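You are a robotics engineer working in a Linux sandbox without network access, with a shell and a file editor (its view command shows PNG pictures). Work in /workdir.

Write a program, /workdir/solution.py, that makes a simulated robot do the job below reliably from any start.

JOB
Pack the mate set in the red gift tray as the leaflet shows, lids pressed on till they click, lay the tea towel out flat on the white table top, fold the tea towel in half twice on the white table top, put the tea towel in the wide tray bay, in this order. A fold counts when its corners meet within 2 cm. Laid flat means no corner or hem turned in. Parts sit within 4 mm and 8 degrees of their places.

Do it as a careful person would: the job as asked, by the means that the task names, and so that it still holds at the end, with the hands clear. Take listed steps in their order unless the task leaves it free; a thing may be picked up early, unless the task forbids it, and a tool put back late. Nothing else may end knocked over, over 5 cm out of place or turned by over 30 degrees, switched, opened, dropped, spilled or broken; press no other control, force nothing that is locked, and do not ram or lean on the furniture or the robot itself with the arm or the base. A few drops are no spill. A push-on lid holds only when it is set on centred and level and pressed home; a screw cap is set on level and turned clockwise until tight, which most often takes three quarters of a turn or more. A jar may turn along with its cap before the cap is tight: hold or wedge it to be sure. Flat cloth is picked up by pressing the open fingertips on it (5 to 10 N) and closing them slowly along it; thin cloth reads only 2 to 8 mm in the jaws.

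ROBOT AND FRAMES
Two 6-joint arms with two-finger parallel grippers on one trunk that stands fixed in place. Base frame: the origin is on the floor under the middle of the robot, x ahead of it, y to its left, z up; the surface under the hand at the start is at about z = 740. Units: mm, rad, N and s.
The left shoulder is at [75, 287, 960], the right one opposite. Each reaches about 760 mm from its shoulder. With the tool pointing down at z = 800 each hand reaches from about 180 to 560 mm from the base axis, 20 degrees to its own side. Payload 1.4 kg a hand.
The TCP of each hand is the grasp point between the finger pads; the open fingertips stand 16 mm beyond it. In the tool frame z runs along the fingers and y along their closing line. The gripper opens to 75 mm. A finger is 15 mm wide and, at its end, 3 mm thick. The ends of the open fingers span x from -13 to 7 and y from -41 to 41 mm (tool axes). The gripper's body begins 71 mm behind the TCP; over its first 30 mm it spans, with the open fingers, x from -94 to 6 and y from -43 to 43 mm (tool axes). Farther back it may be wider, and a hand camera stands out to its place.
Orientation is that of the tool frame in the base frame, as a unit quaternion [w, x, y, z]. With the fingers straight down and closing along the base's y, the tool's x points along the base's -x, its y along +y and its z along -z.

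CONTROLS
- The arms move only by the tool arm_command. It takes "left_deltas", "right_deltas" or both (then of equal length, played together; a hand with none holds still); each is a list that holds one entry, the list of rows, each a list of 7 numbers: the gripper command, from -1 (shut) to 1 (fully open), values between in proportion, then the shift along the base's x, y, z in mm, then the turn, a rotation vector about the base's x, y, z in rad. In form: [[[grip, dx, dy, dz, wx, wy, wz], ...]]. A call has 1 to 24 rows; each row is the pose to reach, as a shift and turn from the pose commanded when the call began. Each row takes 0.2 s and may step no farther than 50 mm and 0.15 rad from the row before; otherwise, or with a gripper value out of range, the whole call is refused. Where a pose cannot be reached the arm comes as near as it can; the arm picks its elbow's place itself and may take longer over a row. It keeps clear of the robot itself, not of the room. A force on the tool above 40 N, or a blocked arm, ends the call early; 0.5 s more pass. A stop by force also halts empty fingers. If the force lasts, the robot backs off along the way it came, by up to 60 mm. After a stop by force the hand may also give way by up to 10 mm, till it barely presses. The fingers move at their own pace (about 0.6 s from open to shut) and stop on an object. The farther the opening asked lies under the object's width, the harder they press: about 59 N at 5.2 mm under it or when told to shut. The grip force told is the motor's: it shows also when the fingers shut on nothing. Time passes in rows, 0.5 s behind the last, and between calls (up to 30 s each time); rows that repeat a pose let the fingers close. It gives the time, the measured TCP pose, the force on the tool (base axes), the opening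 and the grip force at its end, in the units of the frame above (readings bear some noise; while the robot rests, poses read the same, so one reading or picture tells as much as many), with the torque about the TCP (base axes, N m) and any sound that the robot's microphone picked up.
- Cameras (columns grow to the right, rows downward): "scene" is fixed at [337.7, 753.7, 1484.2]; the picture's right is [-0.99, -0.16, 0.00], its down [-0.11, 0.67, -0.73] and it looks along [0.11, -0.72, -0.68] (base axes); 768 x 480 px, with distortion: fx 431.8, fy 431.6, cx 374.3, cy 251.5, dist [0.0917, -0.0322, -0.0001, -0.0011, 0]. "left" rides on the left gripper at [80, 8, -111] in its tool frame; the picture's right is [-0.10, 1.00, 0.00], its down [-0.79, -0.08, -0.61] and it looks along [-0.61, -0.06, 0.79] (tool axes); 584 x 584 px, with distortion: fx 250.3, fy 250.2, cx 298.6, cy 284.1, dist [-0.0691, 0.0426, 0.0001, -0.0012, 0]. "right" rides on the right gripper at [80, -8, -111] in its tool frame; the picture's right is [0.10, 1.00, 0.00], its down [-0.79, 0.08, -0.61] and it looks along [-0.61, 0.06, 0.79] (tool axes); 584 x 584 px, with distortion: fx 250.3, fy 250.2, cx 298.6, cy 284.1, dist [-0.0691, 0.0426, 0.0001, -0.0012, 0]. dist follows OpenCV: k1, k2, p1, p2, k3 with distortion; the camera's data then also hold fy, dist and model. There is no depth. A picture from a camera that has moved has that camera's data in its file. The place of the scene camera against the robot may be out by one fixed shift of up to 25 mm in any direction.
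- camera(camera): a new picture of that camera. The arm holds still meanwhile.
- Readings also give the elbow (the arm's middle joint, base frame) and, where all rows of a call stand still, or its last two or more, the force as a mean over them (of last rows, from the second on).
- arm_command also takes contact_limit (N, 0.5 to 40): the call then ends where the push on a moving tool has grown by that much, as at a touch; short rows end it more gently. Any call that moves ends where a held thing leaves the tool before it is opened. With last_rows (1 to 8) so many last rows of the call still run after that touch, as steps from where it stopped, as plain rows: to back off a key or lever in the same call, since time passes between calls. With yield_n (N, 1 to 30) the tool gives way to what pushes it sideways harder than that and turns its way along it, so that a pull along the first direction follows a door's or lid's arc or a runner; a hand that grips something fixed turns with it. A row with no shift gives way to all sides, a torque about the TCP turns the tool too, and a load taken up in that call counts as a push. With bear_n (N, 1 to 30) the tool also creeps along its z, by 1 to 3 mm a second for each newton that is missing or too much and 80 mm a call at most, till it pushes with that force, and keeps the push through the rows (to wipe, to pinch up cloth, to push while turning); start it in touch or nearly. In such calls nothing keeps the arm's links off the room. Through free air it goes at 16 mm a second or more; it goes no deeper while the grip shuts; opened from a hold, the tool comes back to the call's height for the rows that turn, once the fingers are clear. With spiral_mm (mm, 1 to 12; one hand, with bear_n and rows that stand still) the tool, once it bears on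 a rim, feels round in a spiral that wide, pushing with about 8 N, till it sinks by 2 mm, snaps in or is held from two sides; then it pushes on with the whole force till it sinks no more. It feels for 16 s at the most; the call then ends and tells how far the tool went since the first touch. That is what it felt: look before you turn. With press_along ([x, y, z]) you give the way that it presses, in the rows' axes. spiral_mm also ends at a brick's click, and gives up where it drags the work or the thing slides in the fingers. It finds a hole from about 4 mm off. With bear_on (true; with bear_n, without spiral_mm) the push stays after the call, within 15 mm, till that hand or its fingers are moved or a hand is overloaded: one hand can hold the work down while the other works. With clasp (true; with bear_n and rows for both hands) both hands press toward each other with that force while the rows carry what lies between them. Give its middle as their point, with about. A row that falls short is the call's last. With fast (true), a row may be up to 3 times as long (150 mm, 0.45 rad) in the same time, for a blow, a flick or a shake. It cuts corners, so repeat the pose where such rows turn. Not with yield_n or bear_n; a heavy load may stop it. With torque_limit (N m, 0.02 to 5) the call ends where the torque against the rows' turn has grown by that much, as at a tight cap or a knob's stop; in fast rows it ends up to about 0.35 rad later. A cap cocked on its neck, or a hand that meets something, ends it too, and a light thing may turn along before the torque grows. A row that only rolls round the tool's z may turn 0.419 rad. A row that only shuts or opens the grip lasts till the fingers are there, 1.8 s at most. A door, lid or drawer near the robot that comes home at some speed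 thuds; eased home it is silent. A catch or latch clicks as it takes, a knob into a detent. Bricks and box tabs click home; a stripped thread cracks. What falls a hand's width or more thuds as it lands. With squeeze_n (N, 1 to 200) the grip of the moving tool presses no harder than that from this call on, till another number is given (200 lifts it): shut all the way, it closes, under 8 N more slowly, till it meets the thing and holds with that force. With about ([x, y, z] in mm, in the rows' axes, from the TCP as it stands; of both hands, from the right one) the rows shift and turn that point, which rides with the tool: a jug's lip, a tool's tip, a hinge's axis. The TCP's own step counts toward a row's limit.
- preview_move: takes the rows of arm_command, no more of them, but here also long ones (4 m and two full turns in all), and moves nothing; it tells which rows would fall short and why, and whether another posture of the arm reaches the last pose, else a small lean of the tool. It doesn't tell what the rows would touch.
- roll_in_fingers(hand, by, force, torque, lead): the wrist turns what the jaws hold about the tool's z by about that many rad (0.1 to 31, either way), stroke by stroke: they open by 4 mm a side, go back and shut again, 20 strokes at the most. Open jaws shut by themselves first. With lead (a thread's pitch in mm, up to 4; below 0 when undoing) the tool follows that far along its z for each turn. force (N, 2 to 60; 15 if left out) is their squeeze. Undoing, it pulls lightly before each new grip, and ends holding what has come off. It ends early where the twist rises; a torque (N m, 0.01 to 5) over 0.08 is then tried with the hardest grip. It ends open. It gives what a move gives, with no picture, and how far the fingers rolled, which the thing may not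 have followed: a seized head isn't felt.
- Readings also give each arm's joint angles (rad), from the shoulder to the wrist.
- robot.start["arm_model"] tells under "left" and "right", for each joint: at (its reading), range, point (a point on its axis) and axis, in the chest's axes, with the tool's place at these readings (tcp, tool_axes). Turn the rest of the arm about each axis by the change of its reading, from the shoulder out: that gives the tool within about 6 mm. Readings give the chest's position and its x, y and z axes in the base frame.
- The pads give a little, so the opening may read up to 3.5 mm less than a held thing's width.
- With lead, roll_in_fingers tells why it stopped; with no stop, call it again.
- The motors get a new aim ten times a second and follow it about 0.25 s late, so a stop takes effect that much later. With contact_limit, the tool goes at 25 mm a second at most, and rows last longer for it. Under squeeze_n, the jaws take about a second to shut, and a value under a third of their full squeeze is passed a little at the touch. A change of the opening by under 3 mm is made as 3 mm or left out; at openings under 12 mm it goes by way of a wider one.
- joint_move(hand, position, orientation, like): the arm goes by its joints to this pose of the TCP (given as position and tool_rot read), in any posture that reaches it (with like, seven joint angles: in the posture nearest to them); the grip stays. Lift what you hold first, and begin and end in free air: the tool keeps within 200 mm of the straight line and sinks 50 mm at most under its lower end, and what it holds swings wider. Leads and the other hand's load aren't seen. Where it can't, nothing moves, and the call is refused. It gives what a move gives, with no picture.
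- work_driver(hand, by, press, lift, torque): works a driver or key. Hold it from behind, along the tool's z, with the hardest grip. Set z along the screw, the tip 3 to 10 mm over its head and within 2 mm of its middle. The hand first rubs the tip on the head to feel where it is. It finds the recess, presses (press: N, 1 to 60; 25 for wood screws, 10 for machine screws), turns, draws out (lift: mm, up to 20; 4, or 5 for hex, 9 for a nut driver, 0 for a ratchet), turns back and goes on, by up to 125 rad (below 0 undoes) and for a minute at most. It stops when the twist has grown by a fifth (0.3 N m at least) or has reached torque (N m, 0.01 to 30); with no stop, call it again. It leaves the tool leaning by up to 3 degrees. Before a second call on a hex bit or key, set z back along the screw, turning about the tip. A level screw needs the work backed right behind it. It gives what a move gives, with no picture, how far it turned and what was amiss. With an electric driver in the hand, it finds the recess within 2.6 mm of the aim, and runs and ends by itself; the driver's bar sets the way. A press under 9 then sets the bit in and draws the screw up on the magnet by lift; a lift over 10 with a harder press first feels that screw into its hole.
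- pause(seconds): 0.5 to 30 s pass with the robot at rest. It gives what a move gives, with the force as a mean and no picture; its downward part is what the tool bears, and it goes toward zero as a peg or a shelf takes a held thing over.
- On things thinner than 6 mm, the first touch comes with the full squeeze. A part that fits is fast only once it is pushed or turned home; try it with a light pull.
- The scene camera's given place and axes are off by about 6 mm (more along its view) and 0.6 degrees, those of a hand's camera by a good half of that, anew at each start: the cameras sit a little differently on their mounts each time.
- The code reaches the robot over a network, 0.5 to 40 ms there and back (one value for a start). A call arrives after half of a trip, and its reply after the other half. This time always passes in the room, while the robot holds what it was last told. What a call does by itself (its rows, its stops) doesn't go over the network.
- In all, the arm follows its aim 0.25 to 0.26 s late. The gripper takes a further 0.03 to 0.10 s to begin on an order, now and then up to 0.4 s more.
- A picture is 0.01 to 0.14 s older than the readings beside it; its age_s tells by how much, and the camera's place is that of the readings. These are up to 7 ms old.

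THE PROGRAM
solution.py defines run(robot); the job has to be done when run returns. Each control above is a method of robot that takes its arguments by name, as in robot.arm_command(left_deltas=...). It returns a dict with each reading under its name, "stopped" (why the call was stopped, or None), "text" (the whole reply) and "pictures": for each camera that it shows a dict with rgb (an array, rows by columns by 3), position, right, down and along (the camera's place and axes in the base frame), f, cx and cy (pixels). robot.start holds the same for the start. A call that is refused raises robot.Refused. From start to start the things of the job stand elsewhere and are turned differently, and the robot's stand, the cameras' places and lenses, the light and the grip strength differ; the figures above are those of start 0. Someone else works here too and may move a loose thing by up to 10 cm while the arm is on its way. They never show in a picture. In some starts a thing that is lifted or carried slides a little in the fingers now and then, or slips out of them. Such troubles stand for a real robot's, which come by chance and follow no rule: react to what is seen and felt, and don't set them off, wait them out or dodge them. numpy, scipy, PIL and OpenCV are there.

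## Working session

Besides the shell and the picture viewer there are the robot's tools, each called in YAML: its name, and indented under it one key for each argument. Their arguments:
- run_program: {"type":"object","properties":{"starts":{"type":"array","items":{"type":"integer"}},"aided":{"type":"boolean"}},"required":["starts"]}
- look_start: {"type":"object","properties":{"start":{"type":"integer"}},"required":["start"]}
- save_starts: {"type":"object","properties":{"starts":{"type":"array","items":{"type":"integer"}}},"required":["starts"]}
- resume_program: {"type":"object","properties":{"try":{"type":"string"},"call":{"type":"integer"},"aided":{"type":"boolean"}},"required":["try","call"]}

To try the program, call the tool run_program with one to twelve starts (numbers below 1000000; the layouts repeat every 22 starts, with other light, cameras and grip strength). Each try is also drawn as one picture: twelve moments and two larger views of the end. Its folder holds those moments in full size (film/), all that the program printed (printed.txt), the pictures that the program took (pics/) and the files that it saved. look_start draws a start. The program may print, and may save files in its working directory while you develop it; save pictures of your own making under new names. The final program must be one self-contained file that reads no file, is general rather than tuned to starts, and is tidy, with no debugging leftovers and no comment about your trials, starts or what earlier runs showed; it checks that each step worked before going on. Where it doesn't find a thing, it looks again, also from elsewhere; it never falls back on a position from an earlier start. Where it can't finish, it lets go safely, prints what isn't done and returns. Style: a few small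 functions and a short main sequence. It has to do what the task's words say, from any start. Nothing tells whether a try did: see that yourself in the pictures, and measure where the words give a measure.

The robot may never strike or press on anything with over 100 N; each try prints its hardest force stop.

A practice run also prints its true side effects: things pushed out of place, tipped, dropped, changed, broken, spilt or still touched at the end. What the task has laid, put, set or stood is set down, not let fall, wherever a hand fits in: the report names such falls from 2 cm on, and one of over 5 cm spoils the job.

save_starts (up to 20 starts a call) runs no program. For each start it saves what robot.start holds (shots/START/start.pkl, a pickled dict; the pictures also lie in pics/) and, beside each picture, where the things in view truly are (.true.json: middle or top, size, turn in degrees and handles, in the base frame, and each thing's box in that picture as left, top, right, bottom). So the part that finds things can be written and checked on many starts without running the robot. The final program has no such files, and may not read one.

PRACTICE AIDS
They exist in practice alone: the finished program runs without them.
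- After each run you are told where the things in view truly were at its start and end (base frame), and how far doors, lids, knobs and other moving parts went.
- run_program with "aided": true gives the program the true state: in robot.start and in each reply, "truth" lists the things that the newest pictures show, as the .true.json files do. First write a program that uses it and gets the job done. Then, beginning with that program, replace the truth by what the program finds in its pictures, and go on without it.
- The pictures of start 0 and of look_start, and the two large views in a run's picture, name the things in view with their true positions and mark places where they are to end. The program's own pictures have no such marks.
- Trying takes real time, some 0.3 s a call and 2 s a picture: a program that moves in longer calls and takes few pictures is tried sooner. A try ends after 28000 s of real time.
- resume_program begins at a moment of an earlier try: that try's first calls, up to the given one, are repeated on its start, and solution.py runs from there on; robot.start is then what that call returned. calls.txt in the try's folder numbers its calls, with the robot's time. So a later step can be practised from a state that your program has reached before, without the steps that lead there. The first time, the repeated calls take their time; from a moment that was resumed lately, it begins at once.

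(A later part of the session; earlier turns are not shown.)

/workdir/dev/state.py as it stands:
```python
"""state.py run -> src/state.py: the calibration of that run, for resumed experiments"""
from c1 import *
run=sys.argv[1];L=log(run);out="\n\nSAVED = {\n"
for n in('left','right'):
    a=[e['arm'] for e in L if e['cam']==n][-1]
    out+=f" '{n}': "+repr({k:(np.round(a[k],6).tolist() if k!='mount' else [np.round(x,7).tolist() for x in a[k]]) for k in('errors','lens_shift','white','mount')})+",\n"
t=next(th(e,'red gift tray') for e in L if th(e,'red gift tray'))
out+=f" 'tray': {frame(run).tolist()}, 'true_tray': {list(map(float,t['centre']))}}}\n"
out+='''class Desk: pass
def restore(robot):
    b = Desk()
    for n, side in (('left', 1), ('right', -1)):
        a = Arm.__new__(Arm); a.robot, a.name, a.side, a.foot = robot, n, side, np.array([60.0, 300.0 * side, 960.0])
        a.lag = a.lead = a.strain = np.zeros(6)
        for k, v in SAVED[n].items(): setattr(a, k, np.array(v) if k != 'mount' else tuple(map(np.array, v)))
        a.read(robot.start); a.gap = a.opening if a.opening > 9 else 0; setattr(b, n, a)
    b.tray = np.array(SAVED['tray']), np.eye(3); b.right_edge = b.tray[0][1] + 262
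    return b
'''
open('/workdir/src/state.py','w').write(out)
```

```bash
cd /workdir; cat src/towel.py; cat src/x11.py; cat src/x12.py; cat src/debug.py; cat src/state.py | cut -c1-300
```

```text
# ---------------------------------------------------------------- seeing the towel

TOWEL = np.array([460.0, 345.0])
CLOTH = TABLE + 2
GREEN = (-1, 2, -1)
STRIPES = (18.6, 34.6), (46.0, 53.0)
DOTS = np.array([(x, y, 0) for x in np.linspace(101.5, 358.5, 5) for y in np.linspace(48, 297, 4)])
DOT_RADII = np.array([8.2, 15.8, 0])


def greens(view):
    mask = (view.tint(GREEN) > 0.42) & (view.g - view.r > -0.03) & (view.g - view.b > 0.12) & (view.g > -1.9)
    return cv2.medianBlur(np.uint8(mask), 3) & view.free


def green_points(view):
    """Points of the towel's stripes and dots, as they lie on the table."""
    pixels = pixels_of(greens(view))
    points = view.ground(pixels, CLOTH) if len(pixels) else np.zeros((0, 3))
    points = points[(np.abs(points[:, :2] - [390, 100]) < [270, 560]).all(1)]
    if len(points) < 30:
        return points[:0]
    points = points[::1 + len(points) // 1000]
    groups = fclusterdata(points, 85, "distance")
    return points[groups == np.bincount(groups).argmax()]


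def corner_outline(view, eye):
    """A corner's own x runs along the long edge and its y along the short one."""
    curves = [DOTS[0] + circle(0, 1, 0, 340, 16) * DOT_RADII]
    for low, high in STRIPES:
        curves += [line([low, 70, 0], [low, 5, 0], 9), line([low + 2.5, 0, 0], [high - 2.5, 0, 0], 3), line([high, 5, 0], [high, 70, 0], 9)]
    layer = view.tint(GREEN)
    return [(points if eye[2] > 0 else points[::-1], layer) for points in curves]


def dots_in(view, height=CLOTH):
    """The middle of each dot in the picture, with the heading of its short axis."""
    count, labels = cv2.connectedComponents(greens(view))
    for label in range(1, count):
        points = view.ground(pixels_of(labels == label), height)
        if len(points) > 15:
            sizes, axes = np.linalg.eigh(np.cov(points[:, :2].T))
            if np.all(np.abs(2 * np.sqrt(np.abs(sizes)) - DOT_RADII[:2]) < [4, 6]):
                yield points.mean(0), heading(axes[:, 0])


def by_dots(view, pose, spot, height=CLOTH):
    """A corner's pose, corrected so that the dots near this spot of the towel lie where they are seen; or None."""
    seen = np.array([middle for middle, _ in dots_in(view, height)]).reshape(-1, 3)
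    seen = seen[(cdist(seen, placed(pose, DOTS)).min(1) < 28) & (length(seen - placed(pose, spot)) < 165)]
    if len(seen) < 2:
        return None
    expected = placed(pose, DOTS[cdist(seen, placed(pose, DOTS)).argmin(1)])
    first, second = (points - points.mean(0) for points in (expected, seen))
    swing = about(2, np.arctan2(np.cross(first, second)[:, 2].sum(), (first * second).sum()))
    say('dots', len(seen), seen.mean(0) - expected.mean(0), length(first @ swing.T - second).max().round(1))  #D
    return seen.mean(0) + swing @ (pose[0] - expected.mean(0)), swing @ pose[1]


def corners_in(view, stacked=False):
    """The poses of the corners that lie open. In a stack, stripes of a lower layer may show beyond a corner."""
    green, found = greens(view), []
    stripe, hem = line([26.6, 8, 0], [26.6, 70, 0], 8), line([23, 7, 0], [30, 7, 0], 3)
    beyond = np.array([[x, -y - 24 * stacked, 0] for x in range(6, 47, 5) for y in (8, 15)])

    def covered(pose, points, mask=green):
        return sample(mask, view.project(placed(pose, points)), 0).mean()

    for (middle, yaw), swing, flip in product(dots_in(view), (0, 180), (0, np.pi)):
        frame = about(2, np.radians(yaw + swing)) @ about(0, flip)
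        guess = middle - frame @ DOTS[0], frame
        if covered(guess, stripe) > 0.3 and covered(guess, beyond) < 0.5:
            scale = 250 / length(guess[0] - view.eye[0])
            pose, share = fit([view], corner_outline, guess, [6, 6, 4, 3, 3, 5], (round(9 * scale), round(1 + 3 * scale), 2))
            SCORE.append((pose[0], round(share, 2), covered(pose, stripe), round(covered(pose, beyond, view.free - green), 2)))  #D
            if (share > 0.68 and covered(pose, stripe) > 0.7 and covered(pose, hem) > 0.6
                    and covered(pose, beyond, view.free - green) > 0.9):
                frame = about(2, np.radians(heading(pose[1][:, 0]))) @ about(0, np.pi * (pose[1][2, 2] < 0))
                found.append((view.ground(view.project(pose[0]), CLOTH + 3 * stacked)[0], frame))
    return found


def corner_near(corners, point, reach):
    """The corner nearest to a point, or None if there is none within reach."""
    apart = [length((pose[0] - point)[:2]) for pose in corners]
    return corners[np.argmin(apart)] if corners and min(apart) < reach else None

def rel(): c = corners(); return (c - c.mean(0)).round().astype(int).tolist()
def strip_pose(b):
    R = b.right; cs = report(b, 'fold1'); c = corners() + b.d; c = c[np.argsort(c[:, 1])]
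    two = [corner_near([k for k in cs if k[1][0, 1] < 0], e.mean(0), 60) or (at(e.mean(0), CLOTH), about(2, np.pi / 2)) for e in (c[:2], c[2:])]
    pose = along_hem(*two); TAG[0] = 'T fold aim'
    return by_dots(look_down(b, R, placed(pose, [230, 70, 0]), facing(0)), pose, [230, 85, 0], CLOTH + 4) or pose
def second(b, gap, push, lean):
    R = b.right; pose = strip_pose(b); before = corners()
    p, f = pinch_pose(R, placed(pose, [230 - 3, 86, 0]), wrap(heading(pose[1][:, 0]), 90))
    pinch({R: (p, f)}, gap, push); TAG[0] = 'T pinched'; View(R); say('MID2', gap, push, lean, p, R.opening, (corners() - before)[:, :2].tolist())
    end = b.right_edge + 40; x = p[0]; way = [[x, end + d, TABLE + h] for d, h in taut_way(230, 40)]
    sweep({R: [at(p, 850), at(p, 995), at(way[0], 995), way[0]]}, {R: facing(0)}, 20); scene('fold2 hang'); say('RESULT hang', rel())
    F = {R: about(0, np.radians(lean)) @ facing(0)}
    sweep({R: way[1:]}, F, 15); TAG[0] = 'T fold2 laid'; View(R); say('RESULT laid', rel())
    fingers({R: 40}); sweep({R: [[x, end - 15, 775] if not lean else [x, end - 35, 790]]}, F); release([R], 40); report(b, 'fold2')
    return np.array([x, end, CLOTH])
def transport(b, p):
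    R = b.right; TAG[0] = 'T packet'; look_down(b, R, p, facing(0)); p = p + [0, 15, 0]
    f = about(0, np.radians(40)) @ facing(0); R.gap = 50; low = tip_at(p, f)[0] + 18 * UP; rows = lambda ys: {R: [(low + [0, y, z], f) for y, z in ys]}
    travel(rows([(-70, 70), (-50, 10)]), 30, 4); play(rows([(-45, 3), (-40, 0), (-30, 0), (-20, 0), (-10, 0), (0, 0), (0, 0)]), pushes=[0, 1, 1, 1, 1, 1, 1])
    TAG[0] = 'T scooped'; View(R)
    g = np.r_[np.linspace(45, 12, 6), [0] * 5]; play(rows([(-(50 - k) * .38, -(50 - k) * .25) for k in np.maximum(g, 12)]), {R: g})
    say('MID3', R.opening, R.grip); View(R); say('RESULT pinched', rel())
    t = tips(R); sweep({R: [t + [0, 20, 60], t + [0, 110, 200], t + [0, 120, 260]]}, {R: f}, 20)
    bay = placed(b.tray, BAY); way = [[bay[0] + 112 - d, bay[1], TABLE + 8 + h] for d, h in taut_way(215, 25)]; F = {R: about(2, np.pi / 2) @ facing(0)}
    sweep({R: [[400, bay[1] + 130, 1030]]}, F, 20); sweep({R: [at(way[0], 1030), way[0], way[0]]}, F, 20); scene('bay hang'); say('RESULT bayhang', rel())
    sweep({R: way[1:4]}, F, 15); sweep({R: way[4:]}, {R: about(1, np.radians(25)) @ F[R]}, 15)
    fingers({R: 36}); release([R], 36); TAG[0] = 'T bay'; look_down(b, R, bay, facing(0), 230); c = corners()
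    say('RESULT bay', rel(), TRUTH['tea towel']['top_z'], c.mean(0) + b.d - bay)
def pinches(b):
    R = b.right; park(b.left); TAG[0] = 'T'; View(R)
    for y, gap, push in ((260, 52, 16), (40, 72, 16), (150, 52, 30)):
        before = corners(); p, f = pinch_pose(R, np.array([372, y, CLOTH]), 0)
        pinch({R: (p, f)}, gap, push); View(R); say('MID2', gap, push, R.opening, (corners() - before)[:, :2].tolist())
        move(R, R.point + 40 * UP); View(R); move(R, R.point - 45 * UP); release([R], 60); View(R)
def main(robot):
    if robot.start['time_s'] > 5:
        b = restore(robot); b.d = b.tray[0] - at(SAVED['true_tray'], TABLE)
        return pinches(b)
    b = fresh(robot); N = [0, 1, 2, 3, 4, 5, 6, 7, 8, 10, 11, 12].index(start_no()); V['open'] = 'BCE'[N % 3]; say('variant', V)
    four = spread(b); scene('flat')
    first_fold(b, four)
    p = second(b, *[(52, 16), (72, 16), (52, 28), (72, 28)][N // 3], 35)
    transport(b, p)

def config(C, th, s, a, b, z, la=0, lb=0):
    u = toward(th)
    return [tip_at(at(C, TABLE + z) - u * s / 2, turn(u * np.radians(la)) @ facing(th, a)), tip_at(at(C, TABLE + z) + u * s / 2, turn(u * np.radians(lb)) @ facing(th, -b))]
def main(robot):
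    L, R = Arm(robot, 'left'), Arm(robot, 'right')
    def row(arm, pose):
        o = forward(arm.q + arm.lag); return [[[1.0, *map(float, pose[0] - arm.foot - o[0]), *map(float, turn_vector(pose[1] @ o[1].T))]]]
    p = config([380, 170], 20, 130, 15, 15, 110)
    travel({R: [(p[0][0] + [20, -150, 0], p[0][1])], L: [(p[1][0] + [0, 150, 0], p[1][1])]})
    for C, th, s, (a, b) in product(([375, 180], [375, 80]), (0, 12, 24, 36), (130, 110), ((10, 10), (20, 10), (20, 20), (25, 25), (30, 30))):
        p = config(C, th, s, a, b, 5)
        r = robot.preview_move(right_deltas=row(R, p[0]), left_deltas=row(L, p[1]))
        say(C, th, s, a, b, int(R.reaches(*p[0])), int(L.reaches(*p[1])), round(off_base(p[0])), r['text'][:230].replace('\n', ' '))


import pickle, time, traceback
np.set_printoptions(precision=1, suppress=True, linewidth=200)
LOG = open("log.txt", "w")
PICS = []
FITS = []
SCORE = [0, 0]
TRUTH = {}
T0 = time.time()
def say(*a):
    print(*a, file=LOG, flush=True)
def note(reply, rows, first, options):
    for arm, poses in rows.items():
        p, R = poses[min(first + 23, len(poses) - 1)]
        say(f"  t{reply['time_s']:.1f} r{time.time()-T0:.0f} {arm.name[0]} n{len(poses)}", p, 'e', arm.point - p, np.degrees(turn_vector(arm.frame @ R.T)), 'F', arm.force, 'op', arm.opening, options or '', reply['stopped'] or '')
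    extra = [l for l in reply['text'].split('\n') if not l.startswith(('left_', 'right_', 'chest', 'time_s')) and 'joints allow' not in l]
    extra = [l[:110] for l in extra if 'stops so far' not in l]
    if extra: say('    >>', extra)
TAG = ['']
def keep(reply, name, arm=None, tag=''):
    tag = tag or TAG[0]; del FITS[:]
    p = reply['pictures'][name]
    for t in reply.get('truth') or []: TRUTH[t['name']] = t
    PICS.append(dict(cam=name, tag=tag, taken=reply.get('taken'), pic={k: (cv2.imencode('.png', np.array(p[k]))[1] if k == 'rgb' else p[k]) for k in p.keys()}, truth=reply.get('truth'),
        arm=arm and {k: v for k, v in arm.__dict__.items() if k != 'robot'}))
    t = TRUTH.get('tea towel')
    say('PIC', len(PICS) - 1, name, tag, *((np.array(t['own_corners']).astype(int).tolist(), t['lies_open'], t['top_z']) if t and (tag.startswith('T') or name == 'scene') else ()))
def shot(robot, name, arm=None, tag='T'):
    keep(robot.camera(camera=name), name, arm, tag)
def corners():
    return np.array(TRUTH['tea towel']['own_corners'])
def run(robot):
    ROBOT.append(robot)
    try:
        main(robot)
    except Exception:
        say(traceback.format_exc()); print(traceback.format_exc()[-150:])
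    pickle.dump(PICS, open('log.pkl', 'wb'))
NAMES = {("tin", "green"): "green yerba tin", ("tin", "pink"): "pink sugar tin", ("tin", "orange"): "orange coffee tin", ("cup", "cup"): "wooden mate cup",
         ("lid", "green"): "green tin lid", ("lid", "pink"): "pink tin lid", ("lid", "orange"): "orange tin lid", "straw": "steel drinking straw"}
def true_miss(key):
    if NAMES[key] not in TRUTH: return ''
    t, tr = TRUTH[NAMES[key]], TRUTH['red gift tray']
    P = at(tr['centre'], 740), about(2, np.radians(wrap(tr['yaw'], 90)))
    goal = STRAW_SEAT[0] if key == 'straw' else at(RINGS[key[1]], SEAT_HEIGHTS[key[0]] + HEIGHTS[key[0]] / 2)
    return f"TRUE {placed(P, goal) - t['centre']} tilt {t['tilt']} tray {tr['centre'][:2]} {tr['yaw']}"
SCENES = np.array([[338, 754, 1484], [236, 1400, 1979], [-519, 797, 2226], [156, -425, 1776], [208, -835, 1928], [-326, 812, 2268], [331, 1068, 1771], [42, -158, 2112], [104, 756, 1421], [116, 385, 1684], [344, 506, 1565], [246, 730, 1453], [-216, 669, 1892], [68, 250, 2211], [-287, 766, 2322], [-362, -1708, 2275], [163, 761, 1502], [169, -710, 1705], [14, 1080, 1592], [42, -868, 2013], [-100, -1410, 1892], [262, -1164, 1674], [230, 790, 1944], [-216, 1721, 2261], [68, 263, 1856], [169, -256, 1815], [301, -577, 1696], [211, -574, 1701], [310, 1028, 1818], [230, -591, 1612], [183, -901, 1413], [209, 607, 1507], [78, 858, 1632], [-60, 1000, 2182], [78, -877, 1955], [-503, 854, 2146], [-17, 392, 1730], [175, 710, 1536], [-796, -2533, 1814], [73, 913, 1107]])
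ROBOT = []
def start_no():
    return int(length(SCENES - ROBOT[0].start['pictures']['scene']['position']).argmin())
def scene(tag):
    shot(ROBOT[0], 'scene', None, tag)
def hide_board(view):
    for n in ('green tin lid', 'green yerba tin'):
        if n in TRUTH: view.hide(np.vstack([circle(TRUTH[n]['centre'] + np.array([0, 0, z]), 55) for z in ((-10, 15) if 'lid' in n else (-45, 45))]))


SAVED = {
 'left': {'errors': [-0.015028, 0.003444, -0.003114, -0.012996, 0.023863, 0.013392, -6.822495, -6.459816, -0.839422, -0.003032, 0.003835, 0.002823], 'lens_shift': [3.497167, 1.482947, -3.095004], 'white': [171.681278, 178.874277, 166.867512], 'mount': [[78.8371425, 8.5712614, -111.3928563], [[-0.097
 'right': {'errors': [0.000587, -0.001297, 0.004187, 0.035942, -0.02609, -0.018042, -0.337682, 0.384399, -1.672901, -0.006728, -0.001202, -0.001705], 'lens_shift': [2.444646, -0.284914, -4.539746], 'white': [155.13328, 150.690993, 137.514662], 'mount': [[80.0869331, -7.1668603, -110.6346657], [[0.09
 'tray': [303.9, -346.0, 740.0], 'true_tray': [310.0, -340.0, 757.0]}
class Desk: pass
def restore(robot):
    b = Desk()
    for n, side in (('left', 1), ('right', -1)):
        a = Arm.__new__(Arm); a.robot, a.name, a.side, a.foot = robot, n, side, np.array([60.0, 300.0 * side, 960.0])
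        a.lag = a.lead = a.strain = np.zeros(6)
        for k, v in SAVED[n].items(): setattr(a, k, np.array(v) if k != 'mount' else tuple(map(np.array, v)))
        a.read(robot.start); a.gap = a.opening if a.opening > 9 else 0; setattr(b, n, a)
    b.tray = np.array(SAVED['tray']), np.eye(3); b.right_edge = b.tray[0][1] + 262
    return b
```

```bash
cd /workdir; cat src/vision.py; cat src/tray.py
```

```text
# ---------------------------------------------------------------- pictures

FINGER_INSIDE = np.array([[-6.0, 0, 15.7], [-31, 0, -19.3]])
FINGER_OUTSIDE = np.array([[6.0, 3.4, 11.9], [6, 7.4, -10.6], [6, 17.8, -35.2]])


def finger_edges(side, opening):
    """The inner and the outer edge of a finger as the camera sees them, in the tool's frame."""
    return [(edge + [0, opening / 2, 0]) * [1, side, 1] for edge in (FINGER_INSIDE, FINGER_OUTSIDE)]


class View:
    """A picture of a hand's camera. The table is about 1 in `rgb`; r, g and b are the logarithms."""

    def __init__(self, arm):
        reply = arm.robot.camera(camera=arm.name)
        picture = reply["pictures"][arm.name]
        point, frame = joined(camera_pose(picture), undone(arm.mount))
        arm.q = inverse(point - arm.foot, frame)
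        keep(reply, arm.name, arm)  #D
        self.arm, self.q, self.eye, self.hand = arm, arm.q, arm.eye(), arm.pose()
        self.lens = np.array([[picture["f"], 0, picture["cx"]], [0, picture["fy"], picture["cy"]], [0, 0, 1]])
        self.distortion = np.array(picture["dist"], float)
        self.rgb = cv2.GaussianBlur(np.array(picture["rgb"], np.float32), (0, 0), 0.8) / np.float32(arm.white)
        self.r, self.g, self.b = np.moveaxis(np.log(self.rgb + 0.02), 2, 0)
        self.free = self.beside_hand()

    def beside_hand(self):
        """Mask of the pixels that the hand does not cover."""
        covered = np.zeros(self.r.shape, np.uint8)
        for side in (1, -1):
            inside, outside = finger_edges(side, self.arm.opening)
            root = [outside[-1] + (outside[-1] - outside[-2]) * 1.2, inside[-1] + [0, 0, -20]]
            shape = self.project(placed(self.hand, np.vstack([inside[::-1], outside, root])))
            cv2.fillPoly(covered, [np.int32(shape)], 1)
        covered = cv2.dilate(covered, np.ones((7, 7)))
        covered[366:, 90:500] = covered[430:] = 1
        return np.pad(1 - covered[3:-3, 3:-3], 3)

    def project(self, points):
        local = placed(undone(self.eye), points)
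        flat = local[..., :2] / np.maximum(local[..., 2:], 1.0)
        square = np.minimum((flat ** 2).sum(-1, keepdims=True), 4)
        k1, k2, p1, p2, _ = self.distortion
        bent = flat * (1 + k1 * square + k2 * square ** 2 + 2 * (flat @ [[p2], [p1]])) + square * [p2, p1]
        return bent * self.lens.diagonal()[:2] + self.lens[:2, 2]

    def ground(self, pixels, z=TABLE):
        """The points at height z that these pixels show."""
        flat = cv2.undistortPoints(np.array(pixels, float).reshape(-1, 1, 2), self.lens, self.distortion)[:, 0]
        rays = np.c_[flat, np.ones(len(flat))] @ self.eye[1].T
        return self.eye[0] + rays * (z - self.eye[0][2]) / np.minimum(rays[:, 2:], -0.05)

    def tint(self, weights):
        return weights[0] * self.r + weights[1] * self.g + weights[2] * self.b

    def hide(self, points):
        """Leaves out the part of the picture that the hull of these points covers."""
        ahead = points[placed(undone(self.eye), points)[:, 2] > 15]
        if len(ahead):
            cv2.fillConvexPoly(self.free, cv2.convexHull(np.int32(self.project(ahead))), 0)

    def shows(self, points):
        return sample(self.free, self.project(points), 0) > 0


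def sample(layer, pixels, order=1):
    return map_coordinates(layer, [pixels[..., 1], pixels[..., 0]], order=order)


def ramp(value, low, high):
    return np.clip((value - low) / (high - low), 0, 1)


def line(start, end, count):
    return np.linspace(start, end, count, dtype=float)


def circle(centre, radius, start=0, end=350, count=36):
    angles = np.radians(np.linspace(start, end, count))
    return centre + radius * np.c_[np.cos(angles), np.sin(angles), 0 * angles]


def find_edge(view, points, layer, reach):
    """Looks across a curve for the step at which the layer rises toward the curve's left."""
    pixels = view.project(points)
    normals = unit(np.gradient(pixels, axis=0)[:, ::-1] * [1, -1])
    offsets = np.arange(-reach - 1.5, reach + 1.51, 0.5)
    across = pixels[:, None] + normals[:, None] * offsets[:, None]
    values, free = sample(layer, across), sample(view.free, across, 0)
    colours = np.dstack([sample(view.rgb[..., channel], across) for channel in range(3)])
    rise = (values[:, 4:] - values[:, :-4]) * free[:, 4:] * free[:, :-4]
    change = length(colours[:, 4:] - colours[:, :-4])
    near = np.abs(np.arange(rise.shape[1]) - rise.argmax(1)[:, None]) <= 2
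    best, each = (change * near)[:, 1:-1].argmax(1) + 1, np.arange(len(points))
    before, peak, after = (change[each, best + k] for k in (-1, 0, 1))
    offset = offsets[best + 2] + np.clip((after - before) / (4 * (2 * peak - before - after) + 1e-9), -0.25, 0.25)
    good = (rise[each, best] > 0.1) & (free[each, best - 1] * free[each, best + 5] > 0) & view.shows(points)
    return pixels + normals * offset[:, None], normals * good[:, None]


def fit(views, outline, guess, spread, reaches=(8, 4, 2)):
    """Moves a thing's pose until its outline lies on the edges in the pictures.

    `outline(view, eye)` gives curves in the thing's own frame, each with the layer to look in.
    `spread` tells how far the pose may be from the guess: three shifts in mm and three turns in degrees.
    Returns the pose and the share of the outline that was found."""
    def pose_for(x):
        return joined(guess, ((x * spread)[:3], turn(np.radians(x * spread)[3:])))

    def misses(x):
        pose = pose_for(x)
        return np.concatenate([((view.project(placed(pose, points)) - pixels) * normals).sum(1)
                               for view, points, pixels, normals in found] + [2 * x])

    x = np.zeros(6)
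    for reach in reaches:
        pose, found = pose_for(x), []
        for view in views:
            curves = outline(view, placed(undone(pose), view.eye[0]))
            edges = [(points, *find_edge(view, placed(pose, points), layer, reach)) for points, layer in curves]
            found.append((view, *map(np.vstack, zip(*edges))))
        x = least_squares(misses, x, loss="soft_l1", f_scale=max(0.4, reach / 8), max_nfev=12).x
    hit = np.concatenate([normals.any(1) for *_, normals in found]) & (np.abs(misses(x)[:-6]) < 1.2)
    shown = sum(view.shows(placed(pose, points)).sum() for view, points, *_ in found)
    FITS.append((found, hit))  #D
    return pose_for(x), hit.sum() / max(shown, min(len(hit) * 0.6, 100))


def largest_patch(mask):
    count, labels, stats, _ = cv2.connectedComponentsWithStats(np.uint8(mask), connectivity=4)
    return labels == 1 + stats[1:, 4].argmax() if count > 1 else labels > 0


def pixels_of(mask):
    return np.argwhere(mask)[:, ::-1]


# ---------------------------------------------------------------- the tray, and the arms' errors

TRAY_HALF = np.array([150.0, 212.5, 0.0])
TRAY_CORNERS = TRAY_HALF * [[1, 1, 0], [-1, 1, 0], [-1, -1, 0], [1, -1, 0]]
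TRAY_FLOOR, TRAY_RIM, RING_TOP, CLIP_TOP = 5.0, 30.5, 26.2, 32.8
RINGS = {"green": (95, -82), "pink": (95, -166), "orange": (5, -82), "cup": (5, -166)}
RING_SIZE = 33.2, 28.2
CLIPS = [(-90, -90.2), (-90, -165.2)]
TRAY_LOOKS = {"right": [(-70, 0, 250, 0, 0), (-30, 20, 230, -85, 0), (-50, 10, 230, -30, 10), (-20, -40, 220, 35, 12),
                        (-10, -20, 260, 5, 15)],
              "left": [(-30, 250, 220, -75, 22), (-50, 200, 210, -50, 20), (30, 210, 190, -100, 22), (0, 160, 220, -75, 20),
                       (20, 280, 240, -85, 30)]}
BAY = np.array([0.0, 89.0, TRAY_FLOOR])


def tray_red(view):
    return (view.r - view.g > 0.55) & (view.g - view.b < 0.22) & (view.g - view.b > -0.4) & (view.free > 0)


def tray_sides(eye, layer):
    """The tray's silhouette: the foot of the sides that face the eye, the rim of the others."""
    curves = []
    for start, end in zip(TRAY_CORNERS, np.roll(TRAY_CORNERS, -1, 0)):
        middle = (start + end) / 2
        height = 1 if (eye - middle) @ middle > 0 else TRAY_RIM
        curves.append((line(start, end, 42)[1:-1] + height * UP, layer))
    return curves


def tray_outline(view, eye):
    bright, red = view.rgb[..., 1] * 1.5, view.r - view.g
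    curves = tray_sides(eye, red)
    for ring in RINGS.values():
        front, top = heading(eye[:2] - ring), at(ring, RING_TOP)
        curves += [(circle(top, RING_SIZE[0]), bright), (circle(top, RING_SIZE[1])[::-1], bright),
                   (circle(at(ring, TRAY_FLOOR), RING_SIZE[0], front - 60, front + 60, 10), -red)]
    for clip in CLIPS:
        for side in (1, -1):
            for start, end in (([15.8, -1.5], [15.8, 1.5]), ([12, 4.2], [9, 4.2]), ([9, -4.2], [12, -4.2])):
                curves.append((at(clip, CLIP_TOP) + side * line(at(start, 0), at(end, 0), 2), bright))
    return curves


def find_tray(view, near, least=0.65):
    """The tray's pose from a picture that shows most of it within a hand's length of this point, or None."""
    steps = np.arange(-400, 401, 5.0)
    spots = np.stack(np.meshgrid(steps, steps, [0], indexing="ij"), -1)[:, :, 0]
    red = sample((tray_red(view) - 0.4) * view.free, view.project(at(near, TABLE + 25) + spots)).astype(np.float32)
    best = []
    for yaw in np.radians(np.arange(-24, 25, 4)):
        beyond = (np.abs(spots[26:-26, 26:-26] @ about(2, yaw)) - TRAY_HALF)[..., :2].max(-1)
        score = cv2.matchTemplate(red, np.float32(np.where(beyond < 0, 1, -1.0 * (beyond < 35))), cv2.TM_CCORR)
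        best.append((score.max(), yaw, steps[54 + np.array(np.unravel_index(score.argmax(), score.shape))]))
    _, yaw, shift = max(best, key=lambda entry: entry[0])
    spread, smooth = [30, 30, 20, 5, 5, 5], cv2.blur(np.float32(tray_red(view)), (5, 5))
    guess = at(near[:2] + shift, TABLE), about(2, yaw)
    guess, _ = fit([view], lambda _, eye: tray_sides(eye, smooth), guess, spread, (24, 12))
    pose, share = fit([view], tray_outline, guess, spread, (10, 6, 3, 2))
    return pose if share > least else None


def finger_outline(view, _):
    dark, curves = -2 * view.rgb[..., 0], []
    for side in (1, -1):
        inside, outside = finger_edges(side, view.arm.opening)
        for points in (line(*inside[::-1], 12), line(*outside[:2], 10)[1:-1], line(*outside[1:], 8)[1:]):
            curves.append((points[::-side], dark))
    return curves


def calibrate_camera(arm, views):
    """Finds the camera's place from where it sees the fingers, and its white from the table."""
    shifts, whites = [], []
    for view in views:
        free, view.free = view.free, np.ones_like(view.free)
        pose, share = fit([view], finger_outline, view.hand, [4, 4, 4, 0.5, 0.5, 0.5], (10, 4, 2))
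        view.free = free
        shifts += [placed(undone(view.hand), pose[0])] * int(1 + 10 * share ** 4)
        pale = view.rgb[(view.rgb.max(2) < 1.22 * view.rgb.min(2)) & (free > 0) & (view.rgb.max(2) < 1.3)]
        whites.append(pale[pale[:, 1] > np.percentile(pale[:, 1], 50)])
    arm.lens_shift = arm.lens_shift - np.median(shifts, 0)
    arm.white = arm.white * np.median(np.vstack(whites), 0)


def calibrate_arm(arm, sightings, tray):
    """Finds the arm's errors, and the tray's pose unless given, from (joint angles, tray as the camera saw it)."""
    spread = np.r_[np.radians([1, 1, 1, 3, 3, 3]), 10, 10, 10, np.radians([0.4] * 3)]

    def tray_for(x):
        return tray or (at(x[12:14] * 300, TABLE), about(2, x[14] / 10))

    def misses(x):
        return np.array([(placed(joined(arm.eye(q, x[:12] * spread), seen), TRAY_CORNERS)
                          - placed(tray_for(x), TRAY_CORNERS)).ravel() for q, seen in sightings])

    x, scatter = np.zeros(15), np.full((len(sightings), 1), 10.0)
    for _ in range(4):
        x = least_squares(lambda x: np.r_[(misses(x) / scatter).ravel(), x], x).x
        scatter = 2.5 + (misses(x) ** 2).mean(1, keepdims=True) / 2.5
    arm.errors = x[:12] * spread
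    return tray_for(x), np.abs(misses(x)).max(1)


def look_from(arm, point, yaw, tilt):
    move(arm, point, arm.leaned(point, facing(yaw, tilt)), step=45, within=30)
    return View(arm)


def calibrate(arm, tray=None):
    """Looks at the tray from several sides and learns the arm's errors from it. Returns the tray's pose."""
    centre = tray[0] if tray else np.array([330.0, -340.0, TABLE])
    views, sightings = [], []
    for *offset, yaw, tilt in TRAY_LOOKS[arm.name] * 2:
        views.append(look_from(arm, centre + offset, yaw, tilt))
        seen = find_tray(views[-1], centre)
        say('tray', seen and seen[0], FITS[-1][1].sum() if FITS else '')  #D
        if seen:
            sightings.append((views[-1].q, joined(undone(views[-1].eye), seen)))
            centre = calibrate_arm(arm, sightings, tray)[0][0]
        if len(sightings) == 4:
            calibrate_camera(arm, views)
            found, misses = calibrate_arm(arm, sightings, tray)
            say('cal', found[0], np.degrees(arm.errors[:6]), arm.errors[6:9], arm.lens_shift, misses)  #D
            return found
    raise Trouble(f"the {arm.name} camera does not find the tray")
```

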